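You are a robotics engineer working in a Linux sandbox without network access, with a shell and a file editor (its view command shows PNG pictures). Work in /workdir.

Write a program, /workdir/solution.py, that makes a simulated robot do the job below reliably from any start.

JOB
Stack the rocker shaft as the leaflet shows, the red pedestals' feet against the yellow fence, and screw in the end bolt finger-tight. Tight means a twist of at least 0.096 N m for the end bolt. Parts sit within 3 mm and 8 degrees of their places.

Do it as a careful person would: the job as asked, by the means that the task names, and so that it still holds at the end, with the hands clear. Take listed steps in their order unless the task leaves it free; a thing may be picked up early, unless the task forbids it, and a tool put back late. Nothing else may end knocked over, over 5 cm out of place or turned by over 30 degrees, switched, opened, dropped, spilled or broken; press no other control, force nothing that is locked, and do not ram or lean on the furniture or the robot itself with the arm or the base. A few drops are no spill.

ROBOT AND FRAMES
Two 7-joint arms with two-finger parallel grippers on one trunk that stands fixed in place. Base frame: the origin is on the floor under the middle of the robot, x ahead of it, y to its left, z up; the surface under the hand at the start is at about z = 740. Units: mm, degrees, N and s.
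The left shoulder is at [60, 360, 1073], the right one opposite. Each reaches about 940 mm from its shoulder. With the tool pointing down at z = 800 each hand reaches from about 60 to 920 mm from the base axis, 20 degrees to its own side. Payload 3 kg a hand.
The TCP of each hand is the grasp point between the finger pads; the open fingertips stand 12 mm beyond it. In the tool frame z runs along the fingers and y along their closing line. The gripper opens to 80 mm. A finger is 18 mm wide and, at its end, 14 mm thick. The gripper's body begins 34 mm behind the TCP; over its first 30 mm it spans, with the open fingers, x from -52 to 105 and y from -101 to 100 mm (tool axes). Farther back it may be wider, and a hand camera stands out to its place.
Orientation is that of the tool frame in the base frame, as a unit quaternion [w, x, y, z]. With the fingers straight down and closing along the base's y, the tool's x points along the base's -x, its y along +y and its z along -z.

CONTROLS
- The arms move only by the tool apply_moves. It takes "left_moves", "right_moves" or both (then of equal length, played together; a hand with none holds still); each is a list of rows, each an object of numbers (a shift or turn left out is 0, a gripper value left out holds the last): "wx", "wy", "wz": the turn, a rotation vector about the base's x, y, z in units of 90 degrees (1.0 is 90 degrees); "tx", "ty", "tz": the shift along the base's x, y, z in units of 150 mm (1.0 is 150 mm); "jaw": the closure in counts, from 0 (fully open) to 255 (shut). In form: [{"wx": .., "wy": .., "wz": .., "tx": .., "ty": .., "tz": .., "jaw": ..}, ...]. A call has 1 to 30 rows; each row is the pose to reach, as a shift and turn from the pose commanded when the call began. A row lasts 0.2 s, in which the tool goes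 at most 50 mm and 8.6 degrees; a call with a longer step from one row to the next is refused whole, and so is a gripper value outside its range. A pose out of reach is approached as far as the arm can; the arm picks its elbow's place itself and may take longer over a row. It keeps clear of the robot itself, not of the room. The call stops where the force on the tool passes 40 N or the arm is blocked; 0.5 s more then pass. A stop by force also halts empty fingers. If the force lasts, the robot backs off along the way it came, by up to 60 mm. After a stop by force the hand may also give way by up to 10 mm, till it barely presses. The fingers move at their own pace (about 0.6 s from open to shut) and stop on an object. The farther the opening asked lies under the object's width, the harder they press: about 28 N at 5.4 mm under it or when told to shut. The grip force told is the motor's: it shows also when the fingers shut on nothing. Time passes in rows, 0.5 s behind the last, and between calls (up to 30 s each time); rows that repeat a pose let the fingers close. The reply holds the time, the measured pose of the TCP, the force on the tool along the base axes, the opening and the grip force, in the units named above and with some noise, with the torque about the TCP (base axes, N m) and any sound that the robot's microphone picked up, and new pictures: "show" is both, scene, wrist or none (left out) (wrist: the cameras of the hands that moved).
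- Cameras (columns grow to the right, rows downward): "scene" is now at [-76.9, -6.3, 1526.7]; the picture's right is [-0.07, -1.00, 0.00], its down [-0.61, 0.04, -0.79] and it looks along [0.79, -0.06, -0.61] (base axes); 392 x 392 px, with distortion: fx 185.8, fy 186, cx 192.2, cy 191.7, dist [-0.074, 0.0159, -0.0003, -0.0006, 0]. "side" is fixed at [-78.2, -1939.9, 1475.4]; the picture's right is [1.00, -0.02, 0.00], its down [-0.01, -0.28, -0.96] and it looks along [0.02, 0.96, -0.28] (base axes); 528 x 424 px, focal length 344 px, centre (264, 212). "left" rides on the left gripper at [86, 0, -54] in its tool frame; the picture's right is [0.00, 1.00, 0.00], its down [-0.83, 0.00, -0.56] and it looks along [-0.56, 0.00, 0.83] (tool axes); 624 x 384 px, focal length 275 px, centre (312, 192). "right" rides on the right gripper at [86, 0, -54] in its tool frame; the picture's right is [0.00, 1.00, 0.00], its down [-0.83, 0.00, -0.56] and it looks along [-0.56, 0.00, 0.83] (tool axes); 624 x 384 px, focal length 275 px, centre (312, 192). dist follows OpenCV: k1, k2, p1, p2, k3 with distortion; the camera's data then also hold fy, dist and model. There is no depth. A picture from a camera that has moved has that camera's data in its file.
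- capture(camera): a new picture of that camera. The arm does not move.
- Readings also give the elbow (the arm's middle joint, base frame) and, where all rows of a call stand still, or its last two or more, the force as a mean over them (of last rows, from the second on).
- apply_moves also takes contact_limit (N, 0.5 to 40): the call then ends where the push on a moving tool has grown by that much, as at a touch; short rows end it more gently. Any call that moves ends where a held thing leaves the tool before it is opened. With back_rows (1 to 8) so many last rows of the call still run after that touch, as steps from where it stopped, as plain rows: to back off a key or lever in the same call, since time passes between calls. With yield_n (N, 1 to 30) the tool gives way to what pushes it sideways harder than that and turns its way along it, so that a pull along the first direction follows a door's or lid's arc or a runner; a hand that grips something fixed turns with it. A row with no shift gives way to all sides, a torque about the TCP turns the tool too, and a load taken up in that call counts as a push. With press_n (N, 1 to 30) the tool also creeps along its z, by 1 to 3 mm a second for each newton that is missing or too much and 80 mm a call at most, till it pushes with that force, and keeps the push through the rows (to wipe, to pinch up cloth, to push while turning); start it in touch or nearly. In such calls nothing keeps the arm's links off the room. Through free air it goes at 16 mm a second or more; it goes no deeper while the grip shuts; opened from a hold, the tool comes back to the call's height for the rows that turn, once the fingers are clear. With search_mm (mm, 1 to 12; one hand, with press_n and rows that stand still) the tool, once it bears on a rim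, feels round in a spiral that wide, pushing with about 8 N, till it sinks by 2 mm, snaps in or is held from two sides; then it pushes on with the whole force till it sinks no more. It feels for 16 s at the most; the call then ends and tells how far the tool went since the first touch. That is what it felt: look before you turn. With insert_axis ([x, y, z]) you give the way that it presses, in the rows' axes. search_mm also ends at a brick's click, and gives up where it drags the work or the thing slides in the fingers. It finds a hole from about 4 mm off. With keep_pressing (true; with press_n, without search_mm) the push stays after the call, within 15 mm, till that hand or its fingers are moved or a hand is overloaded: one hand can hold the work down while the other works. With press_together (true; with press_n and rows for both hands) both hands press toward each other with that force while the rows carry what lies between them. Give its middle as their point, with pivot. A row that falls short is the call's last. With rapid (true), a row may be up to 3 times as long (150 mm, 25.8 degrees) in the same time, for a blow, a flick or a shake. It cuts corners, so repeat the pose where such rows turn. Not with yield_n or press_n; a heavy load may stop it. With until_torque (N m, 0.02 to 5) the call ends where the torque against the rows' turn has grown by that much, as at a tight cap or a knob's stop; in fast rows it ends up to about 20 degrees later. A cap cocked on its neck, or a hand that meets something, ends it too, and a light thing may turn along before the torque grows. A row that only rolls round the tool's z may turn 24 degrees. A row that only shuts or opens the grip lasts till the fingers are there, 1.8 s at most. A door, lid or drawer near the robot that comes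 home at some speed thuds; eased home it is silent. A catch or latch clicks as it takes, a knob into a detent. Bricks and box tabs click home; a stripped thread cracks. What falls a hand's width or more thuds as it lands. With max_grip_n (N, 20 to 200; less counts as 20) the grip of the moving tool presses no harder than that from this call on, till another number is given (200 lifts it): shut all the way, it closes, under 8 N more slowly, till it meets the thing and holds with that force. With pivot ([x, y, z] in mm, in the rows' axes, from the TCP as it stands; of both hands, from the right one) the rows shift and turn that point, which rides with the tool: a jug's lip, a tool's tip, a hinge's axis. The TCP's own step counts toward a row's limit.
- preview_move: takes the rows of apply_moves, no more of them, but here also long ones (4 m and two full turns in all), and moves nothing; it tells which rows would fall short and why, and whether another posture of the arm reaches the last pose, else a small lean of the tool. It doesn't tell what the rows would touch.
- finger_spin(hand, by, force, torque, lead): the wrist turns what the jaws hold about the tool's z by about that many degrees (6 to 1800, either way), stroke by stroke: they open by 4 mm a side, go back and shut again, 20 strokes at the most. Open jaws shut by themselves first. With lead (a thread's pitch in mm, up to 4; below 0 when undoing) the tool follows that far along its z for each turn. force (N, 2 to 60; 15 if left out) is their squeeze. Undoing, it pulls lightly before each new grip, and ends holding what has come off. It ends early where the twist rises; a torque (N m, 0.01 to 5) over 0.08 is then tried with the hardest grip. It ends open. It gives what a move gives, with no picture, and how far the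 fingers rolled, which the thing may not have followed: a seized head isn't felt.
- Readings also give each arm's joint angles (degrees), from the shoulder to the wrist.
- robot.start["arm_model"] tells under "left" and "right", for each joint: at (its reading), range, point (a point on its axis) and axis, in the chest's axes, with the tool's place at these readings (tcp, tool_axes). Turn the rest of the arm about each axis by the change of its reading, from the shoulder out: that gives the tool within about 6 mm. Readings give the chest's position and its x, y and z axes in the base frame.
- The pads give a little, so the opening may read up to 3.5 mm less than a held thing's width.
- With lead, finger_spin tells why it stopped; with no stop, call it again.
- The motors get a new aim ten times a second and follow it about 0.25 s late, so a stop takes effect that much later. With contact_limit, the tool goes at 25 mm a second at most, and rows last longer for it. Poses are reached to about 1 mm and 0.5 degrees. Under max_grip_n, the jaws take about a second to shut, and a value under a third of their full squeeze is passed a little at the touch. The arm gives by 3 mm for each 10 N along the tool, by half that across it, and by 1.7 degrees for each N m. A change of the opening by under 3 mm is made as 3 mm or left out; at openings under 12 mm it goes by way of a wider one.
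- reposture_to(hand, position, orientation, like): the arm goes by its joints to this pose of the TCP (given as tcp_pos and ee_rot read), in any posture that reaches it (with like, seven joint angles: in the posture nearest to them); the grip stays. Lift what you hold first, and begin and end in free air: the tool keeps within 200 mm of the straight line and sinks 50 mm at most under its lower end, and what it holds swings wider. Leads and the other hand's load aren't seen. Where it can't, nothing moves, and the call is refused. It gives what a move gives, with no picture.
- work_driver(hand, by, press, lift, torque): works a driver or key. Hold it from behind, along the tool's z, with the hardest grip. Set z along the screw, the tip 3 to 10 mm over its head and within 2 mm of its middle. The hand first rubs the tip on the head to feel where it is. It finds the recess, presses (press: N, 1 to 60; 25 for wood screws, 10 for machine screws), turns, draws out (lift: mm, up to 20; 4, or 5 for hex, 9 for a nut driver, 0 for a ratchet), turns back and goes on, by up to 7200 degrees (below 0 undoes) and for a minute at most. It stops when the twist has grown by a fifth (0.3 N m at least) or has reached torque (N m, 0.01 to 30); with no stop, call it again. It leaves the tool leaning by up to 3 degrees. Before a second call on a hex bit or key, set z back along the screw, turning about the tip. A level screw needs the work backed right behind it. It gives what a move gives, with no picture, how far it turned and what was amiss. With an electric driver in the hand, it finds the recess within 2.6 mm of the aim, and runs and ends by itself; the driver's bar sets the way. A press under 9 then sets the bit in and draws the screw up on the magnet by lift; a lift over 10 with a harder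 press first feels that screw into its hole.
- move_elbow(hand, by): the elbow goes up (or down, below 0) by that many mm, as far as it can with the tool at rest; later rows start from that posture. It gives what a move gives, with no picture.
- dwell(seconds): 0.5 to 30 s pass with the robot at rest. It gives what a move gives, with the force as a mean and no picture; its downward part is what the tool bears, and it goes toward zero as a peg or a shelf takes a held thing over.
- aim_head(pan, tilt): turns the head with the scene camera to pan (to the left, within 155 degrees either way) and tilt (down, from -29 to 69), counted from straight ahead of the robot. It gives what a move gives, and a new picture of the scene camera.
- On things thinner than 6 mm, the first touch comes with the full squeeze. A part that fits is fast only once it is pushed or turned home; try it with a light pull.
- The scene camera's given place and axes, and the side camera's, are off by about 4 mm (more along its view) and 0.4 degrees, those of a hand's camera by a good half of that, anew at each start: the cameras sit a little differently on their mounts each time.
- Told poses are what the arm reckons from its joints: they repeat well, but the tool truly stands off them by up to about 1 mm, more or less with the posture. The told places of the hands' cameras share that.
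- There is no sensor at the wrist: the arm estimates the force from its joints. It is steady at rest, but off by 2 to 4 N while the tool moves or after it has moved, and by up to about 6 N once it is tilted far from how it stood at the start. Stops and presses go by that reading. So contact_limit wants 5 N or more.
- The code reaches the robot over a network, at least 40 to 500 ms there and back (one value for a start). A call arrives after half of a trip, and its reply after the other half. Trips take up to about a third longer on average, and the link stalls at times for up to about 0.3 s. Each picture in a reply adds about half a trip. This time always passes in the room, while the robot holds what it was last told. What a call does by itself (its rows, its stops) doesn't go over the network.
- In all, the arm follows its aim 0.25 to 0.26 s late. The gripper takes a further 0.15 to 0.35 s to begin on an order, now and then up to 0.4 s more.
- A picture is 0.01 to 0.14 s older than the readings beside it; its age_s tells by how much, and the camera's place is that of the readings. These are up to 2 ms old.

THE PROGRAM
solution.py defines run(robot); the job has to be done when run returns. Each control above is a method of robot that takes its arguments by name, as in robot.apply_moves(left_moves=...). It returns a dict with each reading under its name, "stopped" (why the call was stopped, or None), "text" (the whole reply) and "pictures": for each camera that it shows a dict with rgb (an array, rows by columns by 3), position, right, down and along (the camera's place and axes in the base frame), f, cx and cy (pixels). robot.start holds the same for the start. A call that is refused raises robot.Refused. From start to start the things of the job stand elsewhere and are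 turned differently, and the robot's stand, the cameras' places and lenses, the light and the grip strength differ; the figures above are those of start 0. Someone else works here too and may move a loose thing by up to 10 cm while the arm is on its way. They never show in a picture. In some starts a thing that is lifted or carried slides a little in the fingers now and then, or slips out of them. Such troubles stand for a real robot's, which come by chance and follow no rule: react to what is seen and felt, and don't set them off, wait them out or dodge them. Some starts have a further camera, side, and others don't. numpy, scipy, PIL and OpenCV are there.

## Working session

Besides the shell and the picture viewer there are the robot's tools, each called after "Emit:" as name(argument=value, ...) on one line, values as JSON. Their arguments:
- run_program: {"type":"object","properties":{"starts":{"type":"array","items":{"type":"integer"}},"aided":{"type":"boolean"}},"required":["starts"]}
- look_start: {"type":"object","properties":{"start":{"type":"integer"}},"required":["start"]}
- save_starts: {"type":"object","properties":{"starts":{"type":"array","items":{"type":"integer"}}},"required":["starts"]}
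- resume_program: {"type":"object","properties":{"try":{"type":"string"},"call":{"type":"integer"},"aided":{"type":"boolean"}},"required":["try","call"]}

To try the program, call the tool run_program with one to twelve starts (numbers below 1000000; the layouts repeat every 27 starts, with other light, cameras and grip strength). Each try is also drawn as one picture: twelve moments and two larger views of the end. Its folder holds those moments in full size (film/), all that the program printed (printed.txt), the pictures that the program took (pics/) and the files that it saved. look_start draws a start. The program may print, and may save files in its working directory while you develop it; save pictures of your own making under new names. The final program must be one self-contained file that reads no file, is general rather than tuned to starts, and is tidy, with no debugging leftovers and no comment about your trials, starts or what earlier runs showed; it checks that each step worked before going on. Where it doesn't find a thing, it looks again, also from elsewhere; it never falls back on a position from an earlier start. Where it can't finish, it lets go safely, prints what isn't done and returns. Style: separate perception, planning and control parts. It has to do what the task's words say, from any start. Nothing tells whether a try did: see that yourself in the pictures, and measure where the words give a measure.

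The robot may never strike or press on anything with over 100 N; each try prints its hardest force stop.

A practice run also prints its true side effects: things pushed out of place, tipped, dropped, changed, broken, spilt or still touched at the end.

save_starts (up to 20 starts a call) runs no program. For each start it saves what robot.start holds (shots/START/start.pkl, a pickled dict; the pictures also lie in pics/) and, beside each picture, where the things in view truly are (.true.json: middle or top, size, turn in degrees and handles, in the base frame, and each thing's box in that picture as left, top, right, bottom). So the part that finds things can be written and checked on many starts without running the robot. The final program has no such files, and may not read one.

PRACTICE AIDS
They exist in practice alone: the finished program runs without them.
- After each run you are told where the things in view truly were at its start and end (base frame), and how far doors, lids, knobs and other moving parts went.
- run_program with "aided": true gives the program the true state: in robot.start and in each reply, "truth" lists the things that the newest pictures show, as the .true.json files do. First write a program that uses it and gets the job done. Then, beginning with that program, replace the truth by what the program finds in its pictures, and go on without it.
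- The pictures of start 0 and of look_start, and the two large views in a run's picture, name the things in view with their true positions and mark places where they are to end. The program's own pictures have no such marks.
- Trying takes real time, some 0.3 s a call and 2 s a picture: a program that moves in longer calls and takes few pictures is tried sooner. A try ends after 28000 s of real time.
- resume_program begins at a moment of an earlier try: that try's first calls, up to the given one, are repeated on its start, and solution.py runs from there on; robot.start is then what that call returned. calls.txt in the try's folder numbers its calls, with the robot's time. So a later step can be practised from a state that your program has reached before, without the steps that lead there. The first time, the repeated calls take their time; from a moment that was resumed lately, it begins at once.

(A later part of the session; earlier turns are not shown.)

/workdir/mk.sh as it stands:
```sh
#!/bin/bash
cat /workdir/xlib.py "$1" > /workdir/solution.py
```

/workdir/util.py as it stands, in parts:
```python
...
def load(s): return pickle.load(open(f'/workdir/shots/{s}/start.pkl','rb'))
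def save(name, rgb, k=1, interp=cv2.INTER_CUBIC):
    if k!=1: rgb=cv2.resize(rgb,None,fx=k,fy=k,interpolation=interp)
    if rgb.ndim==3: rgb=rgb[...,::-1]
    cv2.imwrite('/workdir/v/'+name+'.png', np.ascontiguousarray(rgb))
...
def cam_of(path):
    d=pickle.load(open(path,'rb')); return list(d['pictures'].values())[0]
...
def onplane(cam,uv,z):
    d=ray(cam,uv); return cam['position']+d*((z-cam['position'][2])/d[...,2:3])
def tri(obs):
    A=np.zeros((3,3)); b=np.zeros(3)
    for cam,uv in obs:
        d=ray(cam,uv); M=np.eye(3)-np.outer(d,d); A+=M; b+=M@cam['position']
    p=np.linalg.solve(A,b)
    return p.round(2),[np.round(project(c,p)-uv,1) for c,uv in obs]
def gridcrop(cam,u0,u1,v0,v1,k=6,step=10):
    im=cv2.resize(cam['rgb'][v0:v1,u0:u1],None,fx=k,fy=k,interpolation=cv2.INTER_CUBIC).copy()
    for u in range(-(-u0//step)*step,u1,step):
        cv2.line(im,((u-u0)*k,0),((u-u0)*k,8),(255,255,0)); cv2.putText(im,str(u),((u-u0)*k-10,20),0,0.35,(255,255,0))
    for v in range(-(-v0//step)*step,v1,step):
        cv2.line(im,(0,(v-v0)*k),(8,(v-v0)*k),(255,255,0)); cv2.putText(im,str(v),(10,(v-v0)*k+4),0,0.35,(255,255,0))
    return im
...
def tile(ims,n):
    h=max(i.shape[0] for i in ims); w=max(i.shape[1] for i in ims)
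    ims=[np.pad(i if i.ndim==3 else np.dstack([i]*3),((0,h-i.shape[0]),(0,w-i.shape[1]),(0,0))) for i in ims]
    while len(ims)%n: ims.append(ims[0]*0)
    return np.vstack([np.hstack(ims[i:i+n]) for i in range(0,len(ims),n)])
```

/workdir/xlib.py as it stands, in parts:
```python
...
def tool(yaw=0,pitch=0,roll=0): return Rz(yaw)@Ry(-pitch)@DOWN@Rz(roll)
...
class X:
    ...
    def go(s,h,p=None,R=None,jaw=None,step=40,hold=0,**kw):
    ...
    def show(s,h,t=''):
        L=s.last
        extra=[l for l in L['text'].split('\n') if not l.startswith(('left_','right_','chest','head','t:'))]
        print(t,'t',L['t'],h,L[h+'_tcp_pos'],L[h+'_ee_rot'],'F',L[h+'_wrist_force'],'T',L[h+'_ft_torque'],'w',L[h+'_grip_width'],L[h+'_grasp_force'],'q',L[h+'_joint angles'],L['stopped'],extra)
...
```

```bash
cd /workdir
python3 -c "
from util import *
ims=[]
for s,h,j in [(0,'right',80),(0,'right',45),(7,'left',12)]: ims.append(cam_of(f'runs/005_start{s}/fing_{h}_{j}.pkl')['rgb'])
for s in (4,15,18): ims.append(cam_of(f'runs/005_start{s}/surv_right.pkl')['rgb'])
for s in (4,15,18): ims.append(cam_of(f'runs/005_start{s}/surv_left.pkl')['rgb'])
save('a',tile(ims,3))
for j in (80,45,12):
    d=pickle.load(open(f'runs/005_start0/fing_right_{j}.pkl','rb')); print(d['right_grip_width'],d['right_ee_rot'],d['right_tcp_pos'],{k:v for k,v in d['pictures']['right'].items() if k!='rgb'})
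"
```

```text
80.0 [-0.291, 0.0, 0.957, 0.0] [399.7, -259.5, 900.0] {'position': array([ 360. , -259.2,  992.1]), 'right': array([-1.7e-03,  1.0e+00,  5.0e-04]), 'down': array([1.    , 0.0017, 0.005 ]), 'along': array([ 5.e-03,  5.e-04, -1.e+00]), 'f': 275.0, 'cx': 312.0, 'cy': 192.0, 'age_s': 0.027}
45.1 [-0.291, 0.0, 0.957, 0.0] [399.7, -259.5, 900.0] {'position': array([ 360. , -259.2,  992.1]), 'right': array([-1.7e-03,  1.0e+00,  5.0e-04]), 'down': array([1.    , 0.0017, 0.005 ]), 'along': array([ 5.e-03,  5.e-04, -1.e+00]), 'f': 275.0, 'cx': 312.0, 'cy': 192.0, 'age_s': 0.019}
12.0 [-0.291, 0.0, 0.957, 0.0] [399.7, -259.5, 900.0] {'position': array([ 360. , -259.2,  992.1]), 'right': array([-1.7e-03,  1.0e+00,  5.0e-04]), 'down': array([1.    , 0.0017, 0.005 ]), 'along': array([ 5.e-03,  5.e-04, -1.e+00]), 'f': 275.0, 'cx': 312.0, 'cy': 192.0, 'age_s': 0.022}
```

View /workdir/v/a.png

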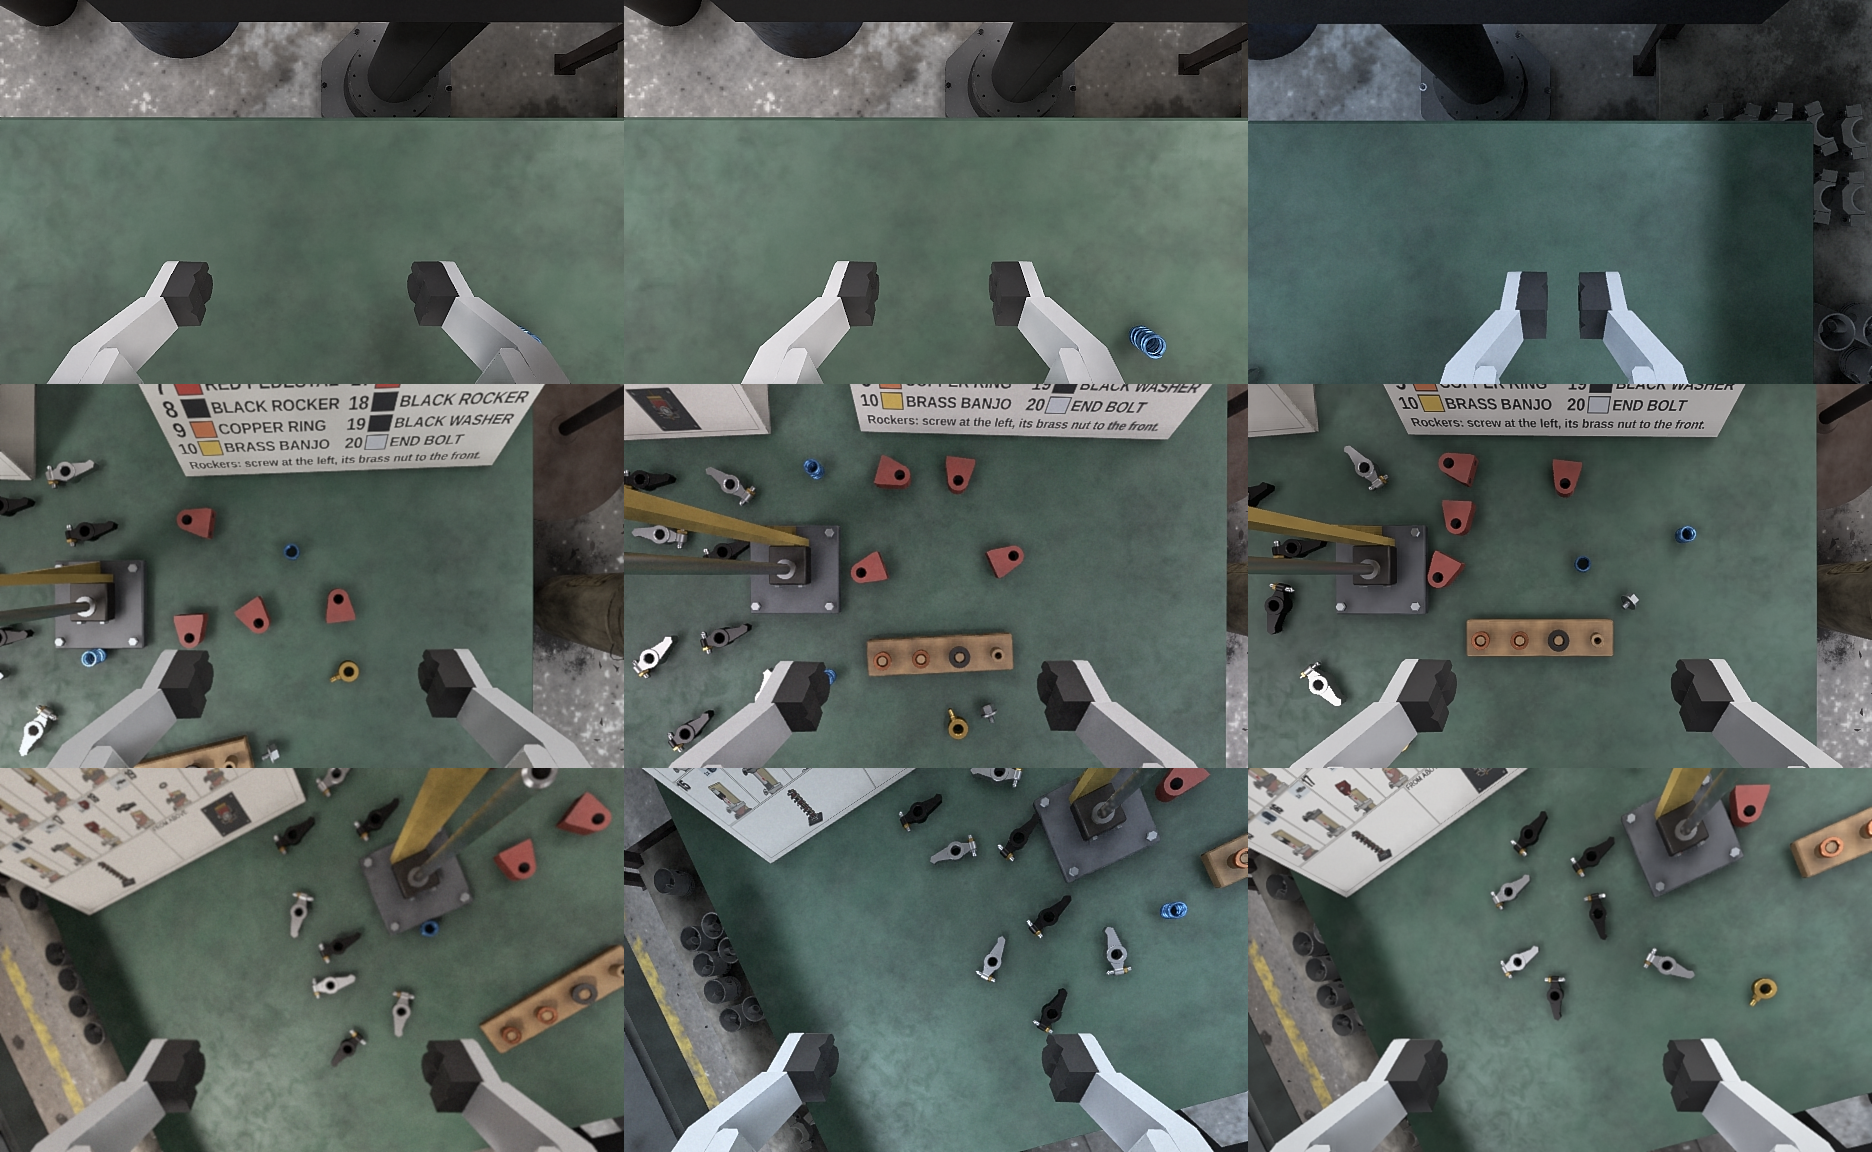

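```bash
cd /workdir; cat > fingfit.py <<'E'
from util import *
from scipy.optimize import least_squares
from scipy.ndimage import map_coordinates
from scipy.spatial.transform import Rotation as Rot
import glob
np.set_printoptions(suppress=True,linewidth=150)
d=pickle.load(open('runs/005_start0/fing_right_80.pkl','rb'))
# nominal mount, averaged from the readings
Ms=[];Ps=[]
for f in glob.glob('runs/005*/*.pkl'):
    d=pickle.load(open(f,'rb')); h=list(d['pictures'])[0]; c=d['pictures'][h]; q=d[h+'_ee_rot']; R=Rot.from_quat([*q[1:],q[0]]).as_matrix()
    Ms.append(R.T@np.stack([c['right'],c['down'],c['along']],1)); Ps.append(R.T@(c['position']-d[h+'_tcp_pos']))
M0=Rot.from_matrix(Ms).mean().as_matrix(); P0=np.mean(Ps,0); print(M0.round(5),P0.round(2),np.std(Ps,0).round(2))
def proj(X,e):
    R=M0@Rot.from_rotvec(e[3:],degrees=True).as_matrix(); Y=(X-P0-M0@e[:3])@R
    return Y[...,:2]/Y[...,2:]*275+[312,192]
def unproj(uv,e,x):
    R=M0@Rot.from_rotvec(e[3:],degrees=True).as_matrix(); o=P0+M0@e[:3]; dd=R@np.r_[(np.array(uv)-[312,192])/275,1]
    p=o+dd*(x-o[0])/dd[0]; return np.array([p[0],-p[1]-40,p[2]])
e0=np.array([0.7,2.0,-7.5,.3,0,.2])
V=dict(A=((177.5,262),7.5),B=((160,296.5),8.8),B2=((163,297),8.8),C=((177.5,326),-8.8),D=((201,325.5),-8.8),F=((206,262.5),7.5),G=((165,263),7.5),H=((139,298),8.8),I=((73,347),10.5),J=((137,371),-10))
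names=list(V); X0=np.array([unproj(V[k][0],e0,V[k][1]) for k in names]); print(dict(zip(names,X0.round(1))))
# a, b, polarity: +1 when brighter to the left-hand normal of a->b on the -y finger
EDG=[('A','B',1),('B2','C',1),('C','D',1),('F','A',1),('G','H',-1),('H','I',-1),('C','J',1)]
T=np.linspace(.15,.85,8)
def pts(X,w):
    out=[];tan=[];pol=[]
    for sg in (-1,1):
        for a,b,p in EDG:
            A=X[names.index(a)]*[1,sg,1]+[0,sg*w/2,0];B=X[names.index(b)]*[1,sg,1]+[0,sg*w/2,0]
            out.append(A+T[:,None]*(B-A)); tan.append(np.tile((B-A)/np.linalg.norm(B-A),(len(T),1))); pol+=[-p*sg]*len(T)
    return np.vstack(out),np.vstack(tan),np.array(pol)
def normals(P,Tn,pol,e):
    uv=proj(P,e); t=proj(P+Tn*.1,e)-uv; t/=np.linalg.norm(t,axis=1,keepdims=True)
    return uv,np.c_[-t[:,1],t[:,0]]*pol[:,None]
def measure(g,uv,n,rad):
    s=np.arange(-rad-1,rad+1.01,.25)
    t=np.c_[n[:,1],-n[:,0]]
    prof=0
    for k in (-1,0,1):
        q=uv[:,None]+s[None,:,None]*n[:,None]+k*t[:,None]-.5
        prof=prof+map_coordinates(g,[q[...,1],q[...,0]],order=3,mode='nearest')/3
    dd=prof[:,8:]-prof[:,:-8]; i=np.clip(dd.argmax(1),1,dd.shape[1]-2); r=np.arange(len(uv))
    a,b,c=dd[r,i-1],dd[r,i],dd[r,i+1]
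    return s[4:-4][i]+.25*np.clip(.5*(a-c)/np.minimum(a-2*b+c,-1e-6),-1,1),b
data=[]
for s in (0,4,7,15,18):
    for h in ('right','left'):
        L=[]
        for j in (80,45,12):
            d=pickle.load(open(f'runs/005_start{s}/fing_{h}_{j}.pkl','rb'))
            L.append((d[h+'_grip_width'],d['pictures'][h]['rgb'][...,1].astype(float)))
        data.append(L)
def coarse(L,X):
    best=None; w,g=L[0]; g=cv2.GaussianBlur(g,(0,0),1.5); gx=cv2.Sobel(g,-1,1,0); gy=cv2.Sobel(g,-1,0,1)
    P,Tn,pol=pts(X,w)
    for dz in np.arange(-14,14.1,1):
        uv,n=normals(P,Tn,pol,np.array([0,0,dz,0,0,0]))
        sh=np.stack(np.meshgrid(np.arange(-24,25),np.arange(-24,25)),-1).reshape(-1,2)
        q=np.floor(uv[None]+sh[:,None]).astype(int); q[...,1]=q[...,1].clip(0,383)
        sc=np.tanh((gx[q[...,1],q[...,0]]*n[:,0]+gy[q[...,1],q[...,0]]*n[:,1])/80).sum(1)
        if best is None or sc.max()>best[0]: best=(sc.max(),np.r_[-sh[sc.argmax()]*(90-dz)/275,dz,0,0,0])
    return best[1]
E_=np.array([coarse(L,X0) for L in data]); X=X0.copy()
for it in range(5):
    obs=[]
    for L,e in zip(data,E_):
        o=[]
        for w,g in L:
            uv,n=normals(*pts(X,w),e); off,st=measure(g,uv,n,3 if it<2 else 2); o.append((w,uv+off[:,None]*n,n,(st>8)&(uv[:,1]<380)))
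        obs.append(o)
    def res(x):
        X=x[:30].reshape(-1,3); E=x[30:].reshape(-1,6); r=[]
        PP={}
        for o,e in zip(obs,E):
            for w,q,n,ok in o:
                if w not in PP: PP[w]=pts(X,w)[0]
                r.append(((proj(PP[w],e)-q)*n).sum(1)*ok/.15)
        return np.concatenate(r+[((X-X0)/2).ravel(),(E/[3,3,6,.25,.25,.25]).ravel(),[(X[1,0]+X[3,0])/.02,(X[0,2]-12)/.02]])
    r=least_squares(res,np.r_[X.ravel(),E_.ravel()],loss='soft_l1',max_nfev=15); X=r.x[:30].reshape(-1,3); E_=r.x[30:].reshape(-1,6)
    print(np.median(abs(r.fun))*.15)
print(dict(zip(names,X.round(2)))); print(E_.round(2)); print(E_.mean(0).round(2))
R=r.fun[:30*112].reshape(30,2,7,8)*.15; print(np.median(abs(R),axis=(0,1,3)).round(2)); print(np.median(R,axis=(0,1)).round(2))
E
time python3 fingfit.py
```

```text
[[ 0.00049 -0.827   -0.56221]
 [ 1.       0.00038  0.00031]
 [-0.00004 -0.56221  0.827  ]] [ 85.15   0.05 -53.9 ] [0.5  0.55 0.32]
{'A': array([ 7.5, 10.4, 10.7]), 'B': array([ 8.8,  9.4, -5.2]), 'B2': array([ 8.8,  8.3, -5.4]), 'C': array([-8.8,  8.5, -5.1]), 'D': array([-8.8, -0. , -4.9]), 'F': array([ 7.5, -0.5, 10.4]), 'G': array([ 7.5, 14.9, 10.3]), 'H': array([ 8.8, 16. , -5.7]), 'I': array([ 10.5,  24.9, -22.2]), 'J': array([-10. ,  16.1, -19.5])}Traceback (most recent call last):
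  File "/workdir/fingfit.py", line 64, in <module>
    E_=np.array([coarse(L,X0) for L in data]); X=X0.copy()
                 ~~~~~~^^^^^^
  File "/workdir/fingfit.py", line 61, in coarse
    sc=np.tanh((gx[q[...,1],q[...,0]]*n[:,0]+gy[q[...,1],q[...,0]]*n[:,1])/80).sum(1)
                ~~^^^^^^^^^^^^^^^^^^^
IndexError: index 624 is out of bounds for axis 1 with size 624

real	0m1.609s
user	0m1.401s
sys	0m0.239s
```

```bash
cd /workdir; python3 -c "
from util import *
from scipy.spatial.transform import Rotation as Rot
import glob
np.set_printoptions(suppress=True,linewidth=150)
for f in sorted(glob.glob('runs/005*[04]/*.pkl')):
    if '12' in f or '45' in f: continue
    d=pickle.load(open(f,'rb')); h=list(d['pictures'])[0]; c=d['pictures'][h]; q=d[h+'_ee_rot']; R=Rot.from_quat([*q[1:],q[0]]).as_matrix()
    print(f,(R.T@(c['position']-d[h+'_tcp_pos'])).round(2),(R.T@c['along']).round(4),(R.T@c['right']).round(4))
for s in range(6):
  d=load(s)
  for h in ('left','right'):
    c=d['pictures'][h]; q=d[h+'_ee_rot']; R=Rot.from_quat([*q[1:],q[0]]).as_matrix()
    print(s,h,(R.T@(c['position']-d[h+'_tcp_pos'])).round(2),(R.T@c['along']).round(4),(R.T@c['right']).round(4))
"
sed -i 's/q\[...,1\]=q\[...,1\].clip(0,383)/q=q.clip(0,[623,383])/' fingfit.py; time python3 fingfit.py
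```

```text
runs/005_start0/fing_left_80.pkl [ 84.78   0.48 -53.94] [-0.561   0.0009  0.8278] [0.002  1.     0.0002]
runs/005_start0/fing_right_80.pkl [ 84.25   0.3  -54.41] [-0.5608  0.0005  0.8279] [0.0017 1.     0.0005]
runs/005_start0/surv_left.pkl [ 85.11  -0.51 -53.8 ] [-0.5635 -0.0012  0.8261] [0.0002 1.     0.0015]
runs/005_start0/surv_right.pkl [ 85.98  -0.11 -53.39] [-0.5628 -0.0008  0.8266] [-0.0004  1.      0.0007]
runs/005_start4/fing_left_80.pkl [ 85.14  -0.58 -53.94] [-0.5626  0.0004  0.8268] [0.0024 1.     0.0012]
runs/005_start4/fing_right_80.pkl [ 85.75  -0.65 -53.41] [-0.5623  0.0009  0.8269] [0.0028 1.     0.0008]
runs/005_start4/surv_left.pkl [ 85.65   0.82 -53.54] [-0.5626 -0.0017  0.8268] [0.0005 1.     0.0023]
runs/005_start4/surv_right.pkl [ 84.8    0.75 -54.28] [-0.5617 -0.0012  0.8274] [0.0014 1.     0.0024]
0 left [ 85.5    0.43 -53.8 ] [-0.5617  0.0017  0.8273] [ 0.0022  1.     -0.0005]
0 right [ 84.9    0.23 -53.5 ] [-0.5619  0.0014  0.8272] [ 0.0022  1.     -0.0002]
1 left [ 85.1   0.4 -53.6] [-0.5627 -0.0014  0.8267] [-0.0002  1.      0.0015]
1 right [ 84.6  -0.2 -53.5] [-0.5625 -0.0013  0.8267] [-0.0014  1.      0.0006]
2 left [ 85.4   0.4 -53.8] [-0.561  -0.001   0.8278] [-0.0005  1.      0.0008]
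2 right [ 85.1    0.63 -53.9 ] [-0.5617 -0.0006  0.8274] [-0.0001  1.      0.0007]
3 left [ 85.3    0.53 -53.6 ] [-0.5632  0.0008  0.8263] [ 0.0008  1.     -0.0005]
3 right [ 84.5    0.13 -53.2 ] [-0.5634  0.0009  0.8262] [ 0.001   1.     -0.0006]
4 left [ 85.7   -0.57 -53.8 ] [-0.5626  0.002   0.8267] [ 0.0035  1.     -0.0002]
4 right [ 86.   -0.8 -53.8] [-0.5632  0.0013  0.8263] [ 0.002   1.     -0.0002]
5 left [ 85.7   -0.47 -53.7 ] [-0.563  -0.0005  0.8265] [-0.0003  1.      0.0002]
5 right [ 86.3   -0.37 -53.8 ] [-0.5631 -0.0001  0.8265] [-0.0016  1.     -0.0009]
[[ 0.00049 -0.827   -0.56221]
 [ 1.       0.00038  0.00031]
 [-0.00004 -0.56221  0.827  ]] [ 85.15   0.05 -53.9 ] [0.5  0.55 0.32]
{'A': array([ 7.5, 10.4, 10.7]), 'B': array([ 8.8,  9.4, -5.2]), 'B2': array([ 8.8,  8.3, -5.4]), 'C': array([-8.8,  8.5, -5.1]), 'D': array([-8.8, -0. , -4.9]), 'F': array([ 7.5, -0.5, 10.4]), 'G': array([ 7.5, 14.9, 10.3]), 'H': array([ 8.8, 16. , -5.7]), 'I': array([ 10.5,  24.9, -22.2]), 'J': array([-10. ,  16.1, -19.5])}
0.12359526372857858
0.1160227897207243
0.11304541215743479
0.11307053781321984
0.09916748994819004
{'A': array([ 8.62,  9.35, 12.  ]), 'B': array([ 8.54,  9.33, 17.43]), 'B2': array([ 9.1 ,  8.02, -3.69]), 'C': array([-8.54,  7.92, -3.58]), 'D': array([-9.07,  0.63, -2.98]), 'F': array([ 4.94, -5.53, 14.65]), 'G': array([  8.33,  14.93, -62.71]), 'H': array([ 8.64, 14.46, -1.43]), 'I': array([ 10.07,  24.65, -18.92]), 'J': array([ -9.85,  13.11, -12.87])}
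[[ 0.76  0.02 -5.75 -0.1  -0.02  0.05]
 [ 0.36 -1.75  1.76 -0.03  0.03 -0.35]
 [-1.35  0.22 -0.17  0.02 -0.06  0.21]
 [-0.58 -0.06  5.04  0.2  -0.06 -0.08]
 [-0.7  -2.3   0.57  0.44 -0.21 -0.03]
 [-1.29 -2.64 -2.76  0.09 -0.04 -0.12]
 [ 1.04 -3.65  1.55 -0.13 -0.04  0.21]
 [-1.93 -0.1  -0.33 -0.13  0.04 -0.13]
 [-1.45 -2.16  4.88 -0.21 -0.04  0.06]
 [ 1.62 -0.17  4.69  0.17  0.03  0.03]]
[-0.35 -1.26  0.95  0.03 -0.04 -0.01]
[0.09 0.1  0.12 0.12 0.09 0.07 0.17]
[[-0.03 -0.01 -0.01 -0.    0.   -0.    0.03 -0.03]
 [ 0.11  0.04  0.02 -0.04 -0.09 -0.15 -0.14 -0.19]
 [ 0.24  0.19  0.14  0.06  0.02 -0.01 -0.09 -0.17]
 [ 0.02  0.04  0.02 -0.   -0.01  0.01  0.    0.04]
 [ 0.03 -0.   -0.    0.02  0.   -0.01  0.03  0.01]
 [ 0.01  0.   -0.01 -0.01 -0.01  0.02 -0.    0.  ]
 [ 0.6   0.43  0.23  0.05 -0.13  0.    0.    0.  ]]
real	0m33.501s
user	0m39.746s
sys	0m0.955s
```

```bash
cd /workdir; python3 - <<'E'
s=open('fingfit.py').read()
s=s.replace("M0=Rot.from_matrix(Ms).mean().as_matrix(); P0=np.mean(Ps,0); print(M0.round(5),P0.round(2),np.std(Ps,0).round(2))","a_=np.radians(34.2); M0=np.array([[0,-np.cos(a_),-np.sin(a_)],[1,0,0],[0,-np.sin(a_),np.cos(a_)]]); P0=np.array([85.3,0,-53.8])")
s=s.replace("J=((137,371),-10)","J=((150,356.5),-9.6)")
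s=s.replace("        return np.concatenate(r+[((X-X0)/2).ravel()","        r=[np.sign(a)*np.sqrt(2*np.log1p(a*a/2)) for a in r]\n        return np.concatenate(r+[((X-X0)/1).ravel()").replace("loss='soft_l1',","").replace("(X[0,2]-12)/.02","(X[3,2]+5.1)/.02")
s+='''
def calib(L,e):
    for it in range(4):
        o=[]
        for w,g in L:
            P,Tn,pol=pts(X,w); uv,n=normals(P,Tn,pol,e); off,st=measure(g,uv,n,3 if it<2 else 1.5); o.append((P,uv+off[:,None]*n,n,(st>8)&(uv[:,1]<380)))
        f=lambda e: np.concatenate([((proj(P,e)-q)*n).sum(1)*ok/.15 for P,q,n,ok in o]+[e/[3,3,6,.1,.1,.1]])
        e=least_squares(f,e,loss='cauchy').x
    return e
EE=[]
for s in range(27):
    for h in ('right','left'):
        L=[(80,load(s)['pictures'][h]['rgb'][...,1].astype(float))]
        e=calib(L,coarse(L,X)); EE.append(e)
        if s in (0,4,7,15,18): print(s,h,e.round(2))
EE=np.array(EE); print(EE.mean(0).round(2),EE.std(0).round(2),np.median(EE,0).round(2),abs(EE).max(0).round(2))
'''
open('fingfit.py','w').write(s)
E
time python3 fingfit.py | tail -n +6
```

```text
0.10715710774269244
{'A': array([ 8.39,  9.35, 10.61]), 'B': array([ 8.5 ,  9.41, -4.97]), 'B2': array([ 8.8 ,  8.04, -5.01]), 'C': array([-8.5 ,  7.86, -5.1 ]), 'D': array([-8.78,  0.13, -4.64]), 'F': array([ 6.98, -0.18, 11.52]), 'G': array([ 8.44, 14.38, 10.54]), 'H': array([ 8.38, 14.48, -2.82]), 'I': array([  9.98,  25.52, -21.84]), 'J': array([-10.68,  13.74, -15.  ])}
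[[ 0.72  1.32 -6.88 -0.01  0.04  0.02]
 [ 0.42 -0.79  0.85 -0.17  0.03 -0.39]
 [-1.42  1.29 -1.14 -0.04  0.02  0.17]
 [-0.45  0.92  4.13  0.06 -0.08 -0.09]
 [-0.74 -1.3  -0.35  0.32 -0.15 -0.06]
 [-1.16 -1.4  -3.86  0.15 -0.06 -0.14]
 [ 0.99 -2.44  0.48 -0.1   0.03  0.19]
 [-1.81  1.1  -1.39 -0.1   0.02 -0.14]
 [-1.49 -0.96  3.84 -0.2   0.03  0.03]
 [ 1.75  0.95  3.69  0.13  0.    0.02]]
[-0.32 -0.13 -0.06  0.   -0.01 -0.04]
[0.11 0.09 0.09 0.12 0.14 0.05 0.22]
[[ 0.02  0.02 -0.02 -0.02  0.01 -0.05  0.03  0.02]
 [ 0.06  0.04  0.02 -0.03 -0.05 -0.09 -0.12 -0.15]
 [ 0.16  0.13  0.12  0.07  0.01 -0.02 -0.06 -0.11]
 [ 0.01  0.03  0.01  0.01 -0.03 -0.01  0.01  0.02]
 [ 0.01  0.01  0.01  0.04  0.01 -0.02  0.01 -0.  ]
 [ 0.01  0.01 -0.01 -0.    0.01  0.01 -0.02  0.01]
 [ 0.34  0.31  0.28  0.22  0.12 -0.02 -0.16 -0.24]]
0 right [ 0.88  1.41 -6.85  0.02 -0.03  0.07]
0 left [ 1.88 -0.55  0.85 -0.03 -0.59 -0.11]
4 right [-1.42  1.37 -1.26  0.03  0.    0.18]
4 left [-0.42  0.89  4.09  0.07 -0.09 -0.06]
7 right [-0.99 -0.34 -0.94  1.   -0.03 -0.02]
7 left [-0.54 -0.96 -4.12  0.43 -0.33 -0.08]
15 right [ 0.52 -2.29  0.38 -0.01  0.22  0.12]
15 left [-1.37  0.97 -1.37 -0.16 -0.14 -0.02]
18 right [-1.26 -0.94  3.85 -0.19 -0.07  0.1 ]
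18 left [ 2.54  0.98  3.75  0.14 -0.34  0.17]
[ 0.13  0.13 -0.32  0.03 -0.07  0.07] [1.41 1.27 3.11 0.24 0.22 0.13] [ 0.29  0.23 -0.7   0.02 -0.04  0.07] [2.89 2.71 7.94 1.   0.6  0.44]
real	1m14.023s
user	1m15.213s
sys	0m5.830s
```

```bash
cd /workdir
cat >> xlib.py <<'E'
    def shot(s,h,name,**kw):
        L=s.go(h,show='wrist',**kw); L.pop('truth',None) if 0 else None
        pickle.dump(L,open(name+'.pkl','wb')); return L
    def tr(s,near,r=60):
        for t in s.last.get('truth',[]):
            if np.hypot(t['centre'][0]-near[0],t['centre'][1]-near[1])<r: print('   T',t['name'],t['centre'],t['yaw'],t['tilt'],t['foot_top_z'])
E
sed -i "s/if not l.startswith(('left_','right_','chest','head','t:'))/if not l.startswith(('left_','right_','chest','head','t:','left joints','right joints'))/" xlib.py
cat >> util.py <<'E'
from scipy.spatial.transform import Rotation as Rot
np.set_printoptions(suppress=True,linewidth=170)
a_=np.radians(34.2); M0=np.array([[0,-np.cos(a_),-np.sin(a_)],[1,0,0],[0,-np.sin(a_),np.cos(a_)]]); P0=np.array([85.3,0,-53.8])
E0=dict(right=np.array([.72,1.32,-6.88,0,.04,.02]),left=np.array([.42,-.79,.85,-.17,.03,-.39]))
def hcam(path,h=None,E=E0):
    d=pickle.load(open(path,'rb')); h=h or list(d['pictures'])[0]; c=dict(d['pictures'][h]); e=E[h]
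    U,_,V=np.linalg.svd(np.stack([c['right'],c['down'],c['along']],1)); R=U@V@M0.T
    c['tcp']=np.array(d[h+'_tcp_pos']); c['R']=R; c['w']=d[h+'_grip_width']
    c['position']=c['tcp']+R@(P0+M0@e[:3]); c['right'],c['down'],c['along']=(R@M0@Rot.from_rotvec(e[3:],degrees=True).as_matrix()).T
    return c
def last():
    import glob
    return sorted(glob.glob('/workdir/runs/*'))[-1]+'/'
E
cat > e4.py <<'E'
def run(robot):
    x=X(robot)
    x.go('right',[480,-300,1150]); h='left'
    x.go(h,[600,200,1100],tool(-45)); x.go(h,[710,0,1070],tool(-90)); x.shot(h,'s0')
    x.go(h,[710,-40,1070]); x.shot(h,'s1')
    x.go(h,[710,0,1045]); x.shot(h,'s2')
    x.go(h,[710,0,1080]); x.go(h,[600,200,1080],tool(0))
    x.go(h,[589.5,210,800],tool(85),jaw=42); x.shot(h,'p0')
    x.go(h,[589.5,210,753.5],step=20); x.shot(h,'p1')
    x.go(h,jaw=0); x.shot(h,'p2')
    x.go(h,[589.5,210,800],step=20); x.shot(h,'p3'); x.tr([589,210])
    x.go(h,[600,200,1080],tool(0)); x.go(h,[710.5,0,1060],tool(-90)); x.shot(h,'t0'); x.tr([710,0])
    x.go(h,[710.5,0,1042]); x.shot(h,'t1')
E
./mk.sh e4.py
```

```text
(no output)
```

Emit:
run_program(starts=[0], aided=true)

```text
start 0: the program ran to its end; ended at 37 s after 23 calls; force stops 0; side effects: shaft exhaust is still touched; picture: runs/006_start0/film.png
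truly, at the start (base frame, mm): exhaust rocker middle [592.0, 214.0, 747.0], turned 85.0 degrees; rocker pedestal middle [576.0, -24.0, 749.0], turned 175.0 degrees; intake rocker middle [579.0, 64.0, 747.0], turned 135.0 degrees; spacer spring middle [803.0, -254.0, 750.0], turned 45.0 degrees; intake rocker middle [641.0, 215.0, 747.0], turned 85.0 degrees; rocker pedestal middle [765.0, -148.0, 749.0], turned 169.0 degrees; exhaust rocker middle [674.0, 104.0, 747.0], turned -102.0 degrees; copper ring middle [605.0, -125.0, 766.0], turned -86.0 degrees; oil feed banjo middle [748.0, -243.0, 745.0], turned -11.0 degrees; copper ring middle [605.0, -175.0, 766.0], turned -95.0 degrees; exhaust rocker middle [744.0, 119.0, 747.0], turned -77.0 degrees; rocker pedestal middle [797.0, -1.0, 749.0], turned -74.0 degrees; intake rocker middle [742.0, 225.0, 747.0], turned -99.0 degrees; spacer spring middle [497.0, -66.0, 750.0], turned -146.0 degrees; intake rocker middle [834.0, 104.0, 747.0], turned -178.0 degrees; rocker pedestal middle [844.0, -166.0, 749.0], turned -173.0 degrees
truly, at the end (base frame, mm): exhaust rocker middle [709.0, -3.0, 1034.0], turned -87.0 degrees; rocker pedestal middle [576.0, -24.0, 749.0], turned 175.0 degrees; intake rocker middle [579.0, 64.0, 747.0], turned 135.0 degrees; spacer spring middle [803.0, -254.0, 750.0], turned 45.0 degrees; intake rocker middle [641.0, 215.0, 747.0], turned 85.0 degrees; rocker pedestal middle [765.0, -148.0, 749.0], turned 169.0 degrees; exhaust rocker middle [674.0, 104.0, 747.0], turned -102.0 degrees; copper ring middle [605.0, -125.0, 766.0], turned -86.0 degrees; oil feed banjo middle [748.0, -243.0, 745.0], turned -11.0 degrees; copper ring middle [605.0, -175.0, 766.0], turned -95.0 degrees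; exhaust rocker middle [744.0, 119.0, 747.0], turned -77.0 degrees; rocker pedestal middle [797.0, -1.0, 749.0], turned -74.0 degrees; intake rocker middle [742.0, 225.0, 747.0], turned -99.0 degrees; spacer spring middle [497.0, -66.0, 750.0], turned -146.0 degrees; intake rocker middle [834.0, 104.0, 747.0], turned -178.0 degrees; rocker pedestal middle [844.0, -166.0, 749.0], turned -173.0 degrees
210.  800. ] t 19.5 left [589.5, 210.2, 800.4] [0.0, -0.676, 0.737, -0.001] F [-1.4, -0.3, 0.1] T [0.04, -0.06, 0.14] w 42.1 0.1 q [21.9, 27.5, -5.6, 126.4, 5.9, 26.1, 96.7] None []
go [589.5 210.  753.5] t 21.0 left [589.7, 210.6, 753.3] [0.0, -0.676, 0.737, -0.001] F [-0.8, -0.9, 1.8] T [-0.01, -0.2, 0.18] w 42.1 0.0 q [21.1, 34.3, -4.6, 124.5, 7.1, 21.3, 95.7] None []
go [589.5 210.  753.5] t 22.0 left [589.5, 210.5, 753.7] [0.0, -0.676, 0.737, -0.001] F [-0.9, -0.9, 1.8] T [-0.02, -0.22, 0.17] w 42.1 0.1 q [21.2, 34.3, -4.6, 124.5, 7.1, 21.3, 95.7] None []
go [589.5 210.  753.5] t 24.0 left [589.6, 210.5, 753.6] [0.0, -0.676, 0.737, -0.001] F [-0.6, -1.0, 1.6] T [0.0, -0.19, 0.18] w 24.4 28.4 q [21.2, 34.3, -4.6, 124.5, 7.1, 21.3, 95.7] None []
go [589.5 210.  753.5] t 24.9 left [589.6, 210.5, 753.6] [0.0, -0.676, 0.737, -0.001] F [-0.9, -1.0, 1.7] T [-0.01, -0.21, 0.18] w 24.4 28.1 q [21.2, 34.3, -4.6, 124.5, 7.1, 21.3, 95.7] None []
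go [589.5 210.  800. ] t 26.4 left [589.3, 210.0, 800.1] [0.0, -0.676, 0.737, -0.001] F [-1.1, -0.6, -1.3] T [0.02, -0.06, 0.17] w 24.4 27.6 q [22.4, 27.5, -6.0, 126.5, 6.3, 26.2, 96.4] None []
go [589.5 210.  800. ] t 27.4 left [589.3, 210.0, 800.1] [0.0, -0.676, 0.737, -0.001] F [-1.5, -0.6, -1.2] T [0.01, -0.08, 0.17] w 24.4 27.5 q [22.3, 27.6, -6.0, 126.5, 6.3, 26.1, 96.4] None []
   T exhaust rocker [591.0, 213.0, 794.0] 85.0 0 [787.0, 801.0]
   T intake rocker [641.0, 215.0, 747.0] 85.0 0 [740.0, 754.0]
go [ 600.  200. 1080.] t 30.6 left [599.5, 199.9, 1080.4] [0.0, -0.003, 1.0, -0.001] F [-0.8, -0.7, -0.2] T [0.1, 0.01, 0.08] w 24.4 28.1 q [14.6, 2.2, 2.0, 114.4, 0.0, 63.4, 16.8] None []
go [ 710.5    0.  1060. ] t 33.9 left [710.4, 0.2, 1059.6] [-0.001, 0.705, 0.709, 0.0] F [-1.9, 0.5, 0.2] T [-0.03, -0.19, 0.11] w 24.2 28.7 q [19.9, 39.7, 14.5, 63.1, -9.4, 78.4, -56.6] None []
go [ 710.5    0.  1060. ] t 34.9 left [710.4, 0.5, 1059.6] [-0.001, 0.705, 0.71, 0.0] F [-1.9, 0.6, 0.0] T [-0.04, -0.19, 0.11] w 24.2 27.6 q [19.9, 39.7, 14.4, 63.1, -9.4, 78.3, -56.5] None []
   T exhaust rocker [709.0, -3.0, 1052.0] -87.0 1 [1044.0, 1059.0]
go [ 710.5    0.  1042. ] t 36.0 left [710.3, 0.3, 1042.8] [0.0, 0.708, 0.706, 0.0] F [-0.6, -1.0, 0.9] T [0.14, -0.12, 0.03] w 24.2 27.6 q [19.7, 39.8, 14.5, 65.4, -9.5, 75.9, -56.9] None []
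go [ 710.5    0.  1042. ] t 36.9 left [710.3, 0.4, 1041.9] [-0.001, 0.708, 0.706, 0.0] F [-0.2, -1.3, 0.2] T [0.05, -0.04, 0.13] w 24.2 27.3 q [19.7, 39.8, 14.5, 65.4, -9.5, 75.9, -56.9] None []
```

```bash
cd /workdir; python3 -c "
from util import *
R=last(); print(R); print(''.join(l[:170]+'\n' for l in open(R+'printed.txt').read().split('\n')[-16:]))
ims=[gridcrop(hcam(R+n+'.pkl'),202,422,130,384,2,20) for n in 's0 s1 s2 p0 p1 p3 t0 t1'.split()]
save('a',tile(ims,4))
"; tail -2 runs/006*/calls.txt
```

```text
/workdir/runs/006_start0/
go [589.5 210.  800. ] t 19.5 left [589.5, 210.2, 800.4] [0.0, -0.676, 0.737, -0.001] F [-1.4, -0.3, 0.1] T [0.04, -0.06, 0.14] w 42.1 0.1 q [21.9, 27.5, -5.6, 126.4, 5.9
go [589.5 210.  753.5] t 21.0 left [589.7, 210.6, 753.3] [0.0, -0.676, 0.737, -0.001] F [-0.8, -0.9, 1.8] T [-0.01, -0.2, 0.18] w 42.1 0.0 q [21.1, 34.3, -4.6, 124.5, 7.1
go [589.5 210.  753.5] t 22.0 left [589.5, 210.5, 753.7] [0.0, -0.676, 0.737, -0.001] F [-0.9, -0.9, 1.8] T [-0.02, -0.22, 0.17] w 42.1 0.1 q [21.2, 34.3, -4.6, 124.5, 7.
go [589.5 210.  753.5] t 24.0 left [589.6, 210.5, 753.6] [0.0, -0.676, 0.737, -0.001] F [-0.6, -1.0, 1.6] T [0.0, -0.19, 0.18] w 24.4 28.4 q [21.2, 34.3, -4.6, 124.5, 7.1
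go [589.5 210.  753.5] t 24.9 left [589.6, 210.5, 753.6] [0.0, -0.676, 0.737, -0.001] F [-0.9, -1.0, 1.7] T [-0.01, -0.21, 0.18] w 24.4 28.1 q [21.2, 34.3, -4.6, 124.5, 7
go [589.5 210.  800. ] t 26.4 left [589.3, 210.0, 800.1] [0.0, -0.676, 0.737, -0.001] F [-1.1, -0.6, -1.3] T [0.02, -0.06, 0.17] w 24.4 27.6 q [22.4, 27.5, -6.0, 126.5, 6
go [589.5 210.  800. ] t 27.4 left [589.3, 210.0, 800.1] [0.0, -0.676, 0.737, -0.001] F [-1.5, -0.6, -1.2] T [0.01, -0.08, 0.17] w 24.4 27.5 q [22.3, 27.6, -6.0, 126.5, 6
   T exhaust rocker [591.0, 213.0, 794.0] 85.0 0 [787.0, 801.0]
   T intake rocker [641.0, 215.0, 747.0] 85.0 0 [740.0, 754.0]
go [ 600.  200. 1080.] t 30.6 left [599.5, 199.9, 1080.4] [0.0, -0.003, 1.0, -0.001] F [-0.8, -0.7, -0.2] T [0.1, 0.01, 0.08] w 24.4 28.1 q [14.6, 2.2, 2.0, 114.4, 0.0, 6
go [ 710.5    0.  1060. ] t 33.9 left [710.4, 0.2, 1059.6] [-0.001, 0.705, 0.709, 0.0] F [-1.9, 0.5, 0.2] T [-0.03, -0.19, 0.11] w 24.2 28.7 q [19.9, 39.7, 14.5, 63.1, -9
go [ 710.5    0.  1060. ] t 34.9 left [710.4, 0.5, 1059.6] [-0.001, 0.705, 0.71, 0.0] F [-1.9, 0.6, 0.0] T [-0.04, -0.19, 0.11] w 24.2 27.6 q [19.9, 39.7, 14.4, 63.1, -9.
   T exhaust rocker [709.0, -3.0, 1052.0] -87.0 1 [1044.0, 1059.0]
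go [ 710.5    0.  1042. ] t 36.0 left [710.3, 0.3, 1042.8] [0.0, 0.708, 0.706, 0.0] F [-0.6, -1.0, 0.9] T [0.14, -0.12, 0.03] w 24.2 27.6 q [19.7, 39.8, 14.5, 65.4, -9.5,
go [ 710.5    0.  1042. ] t 36.9 left [710.3, 0.4, 1041.9] [-0.001, 0.708, 0.706, 0.0] F [-0.2, -1.3, 0.2] T [0.05, -0.04, 0.13] w 24.2 27.3 q [19.7, 39.8, 14.5, 65.4, -9


22 36.0 s apply_moves
23 36.9 s apply_moves
```

View /workdir/v/a.png

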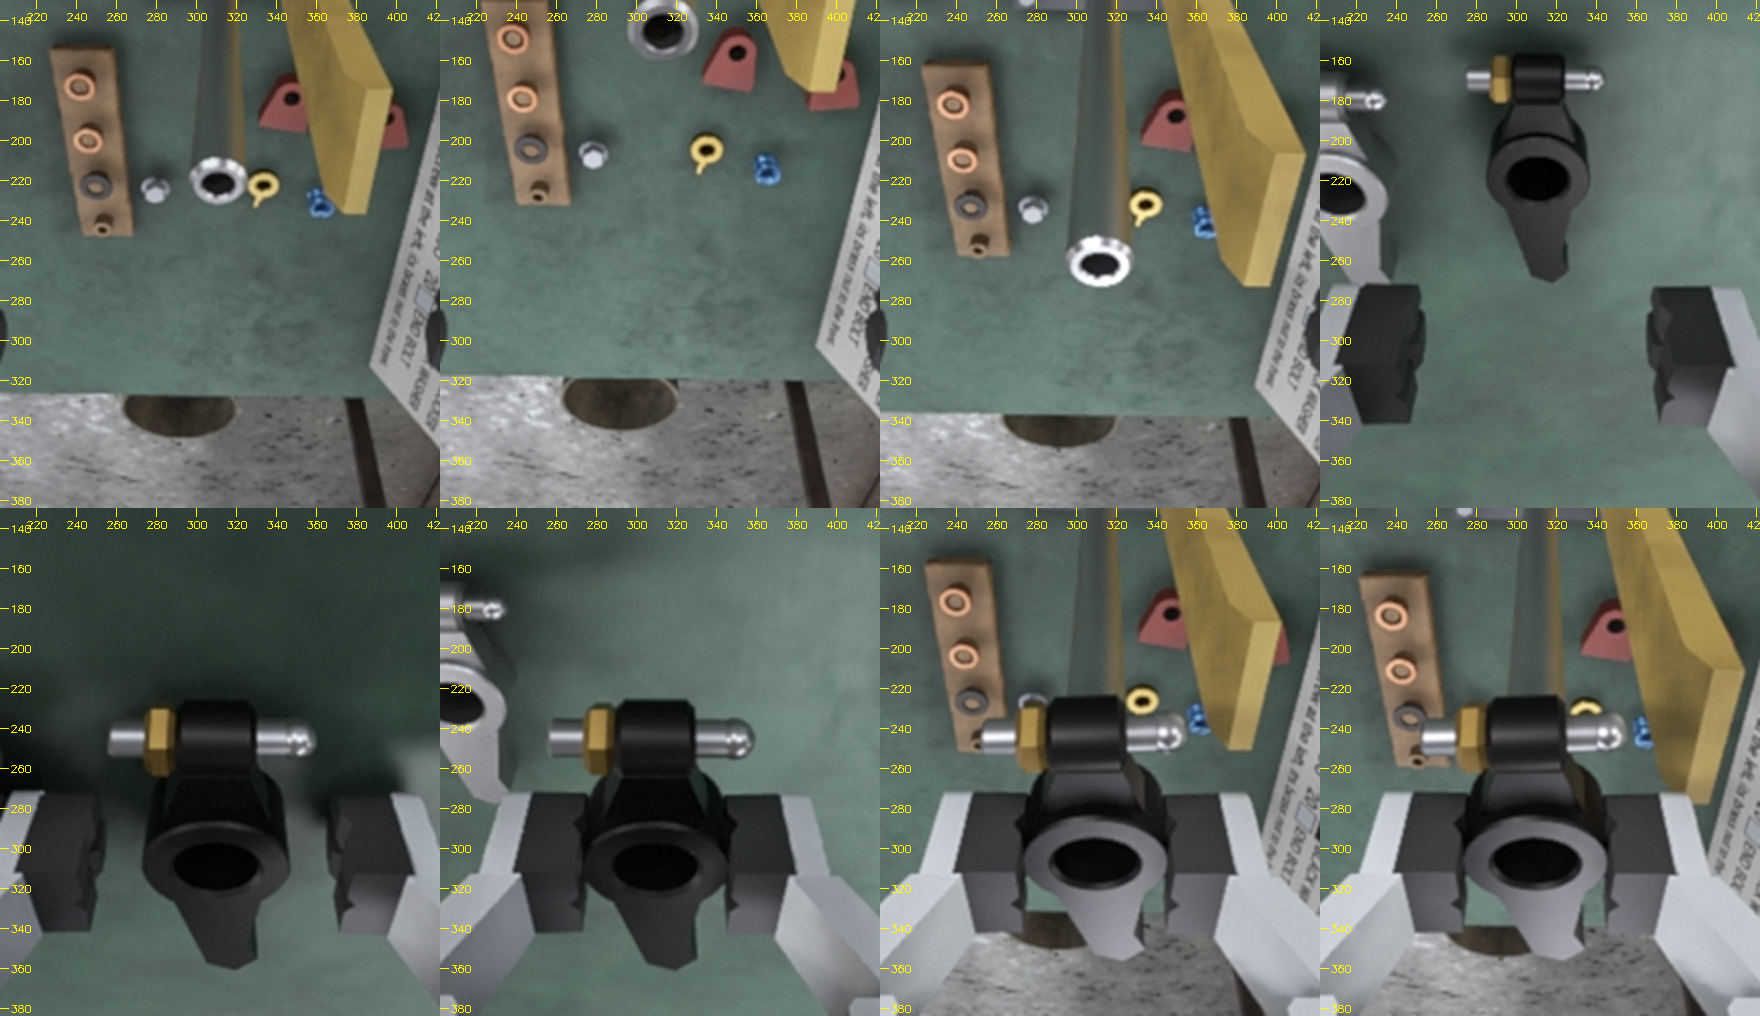

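```bash
cd /workdir; python3 -c "
from util import *
R=last()
c=[hcam(R+n+'.pkl') for n in 's0 s1 s2'.split()]
uv=[(202+218/2,130+183/2),(202+(662-440)/2,130+31/2),(202+(1099-880)/2,130+263/2)]
print(tri(list(zip(c,uv))))
for n,p in (('p1',(215,864)),('p3',(656-440,864)),('t1',(1535-1320,862))):
    k=hcam(R+n+'.pkl'); 
    for dz in (0,1): print(n,dz,k['R'].T@(onplane(k,(202+p[0]/2,130+(p[1]-508)/2),k['tcp'][2]+dz)-k['tcp']))
print(onplane(hcam(R+'p0.pkl'),(202+(1538-1320)/2,130+177/2),754))
"
cat > e5.py <<'E'
def run(robot):
    x=X(robot); h='left'
    x.go(h,[710.0,0.3,1036],tool(-93))
    x.go(h,[710.0,0.3,1024],step=3,contact_limit=6); x.shot(h,'u0'); x.tr([710,0])
    x.go(h,jaw=32,hold=4); 
    x.go(h,[710,0,1070]); x.go(h,[640,0,1070],tool(0,-20)); x.shot(h,'u1'); x.tr([710,0])
E
./mk.sh e5.py
```

```text
(array([ 709.9 ,   -0.26, 1021.83]), [array([-0.2, -0.2]), array([-0. ,  0.1]), array([0.2, 0.2])])
p1 0 [ 3.6378165  -0.08982209  0.00050664]
p1 1 [ 5.19189305 -0.08014071 -0.99936718]
p3 0 [ 3.64070368  0.0732015  -0.00017562]
p3 1 [ 5.19499363  0.07978824 -1.00020906]
t1 0 [ 4.18554541 -0.09029207  0.00408195]
t1 1 [ 5.72710304 -0.08061506 -0.99448799]
[589.24049709 207.48710138 754.        ]
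```

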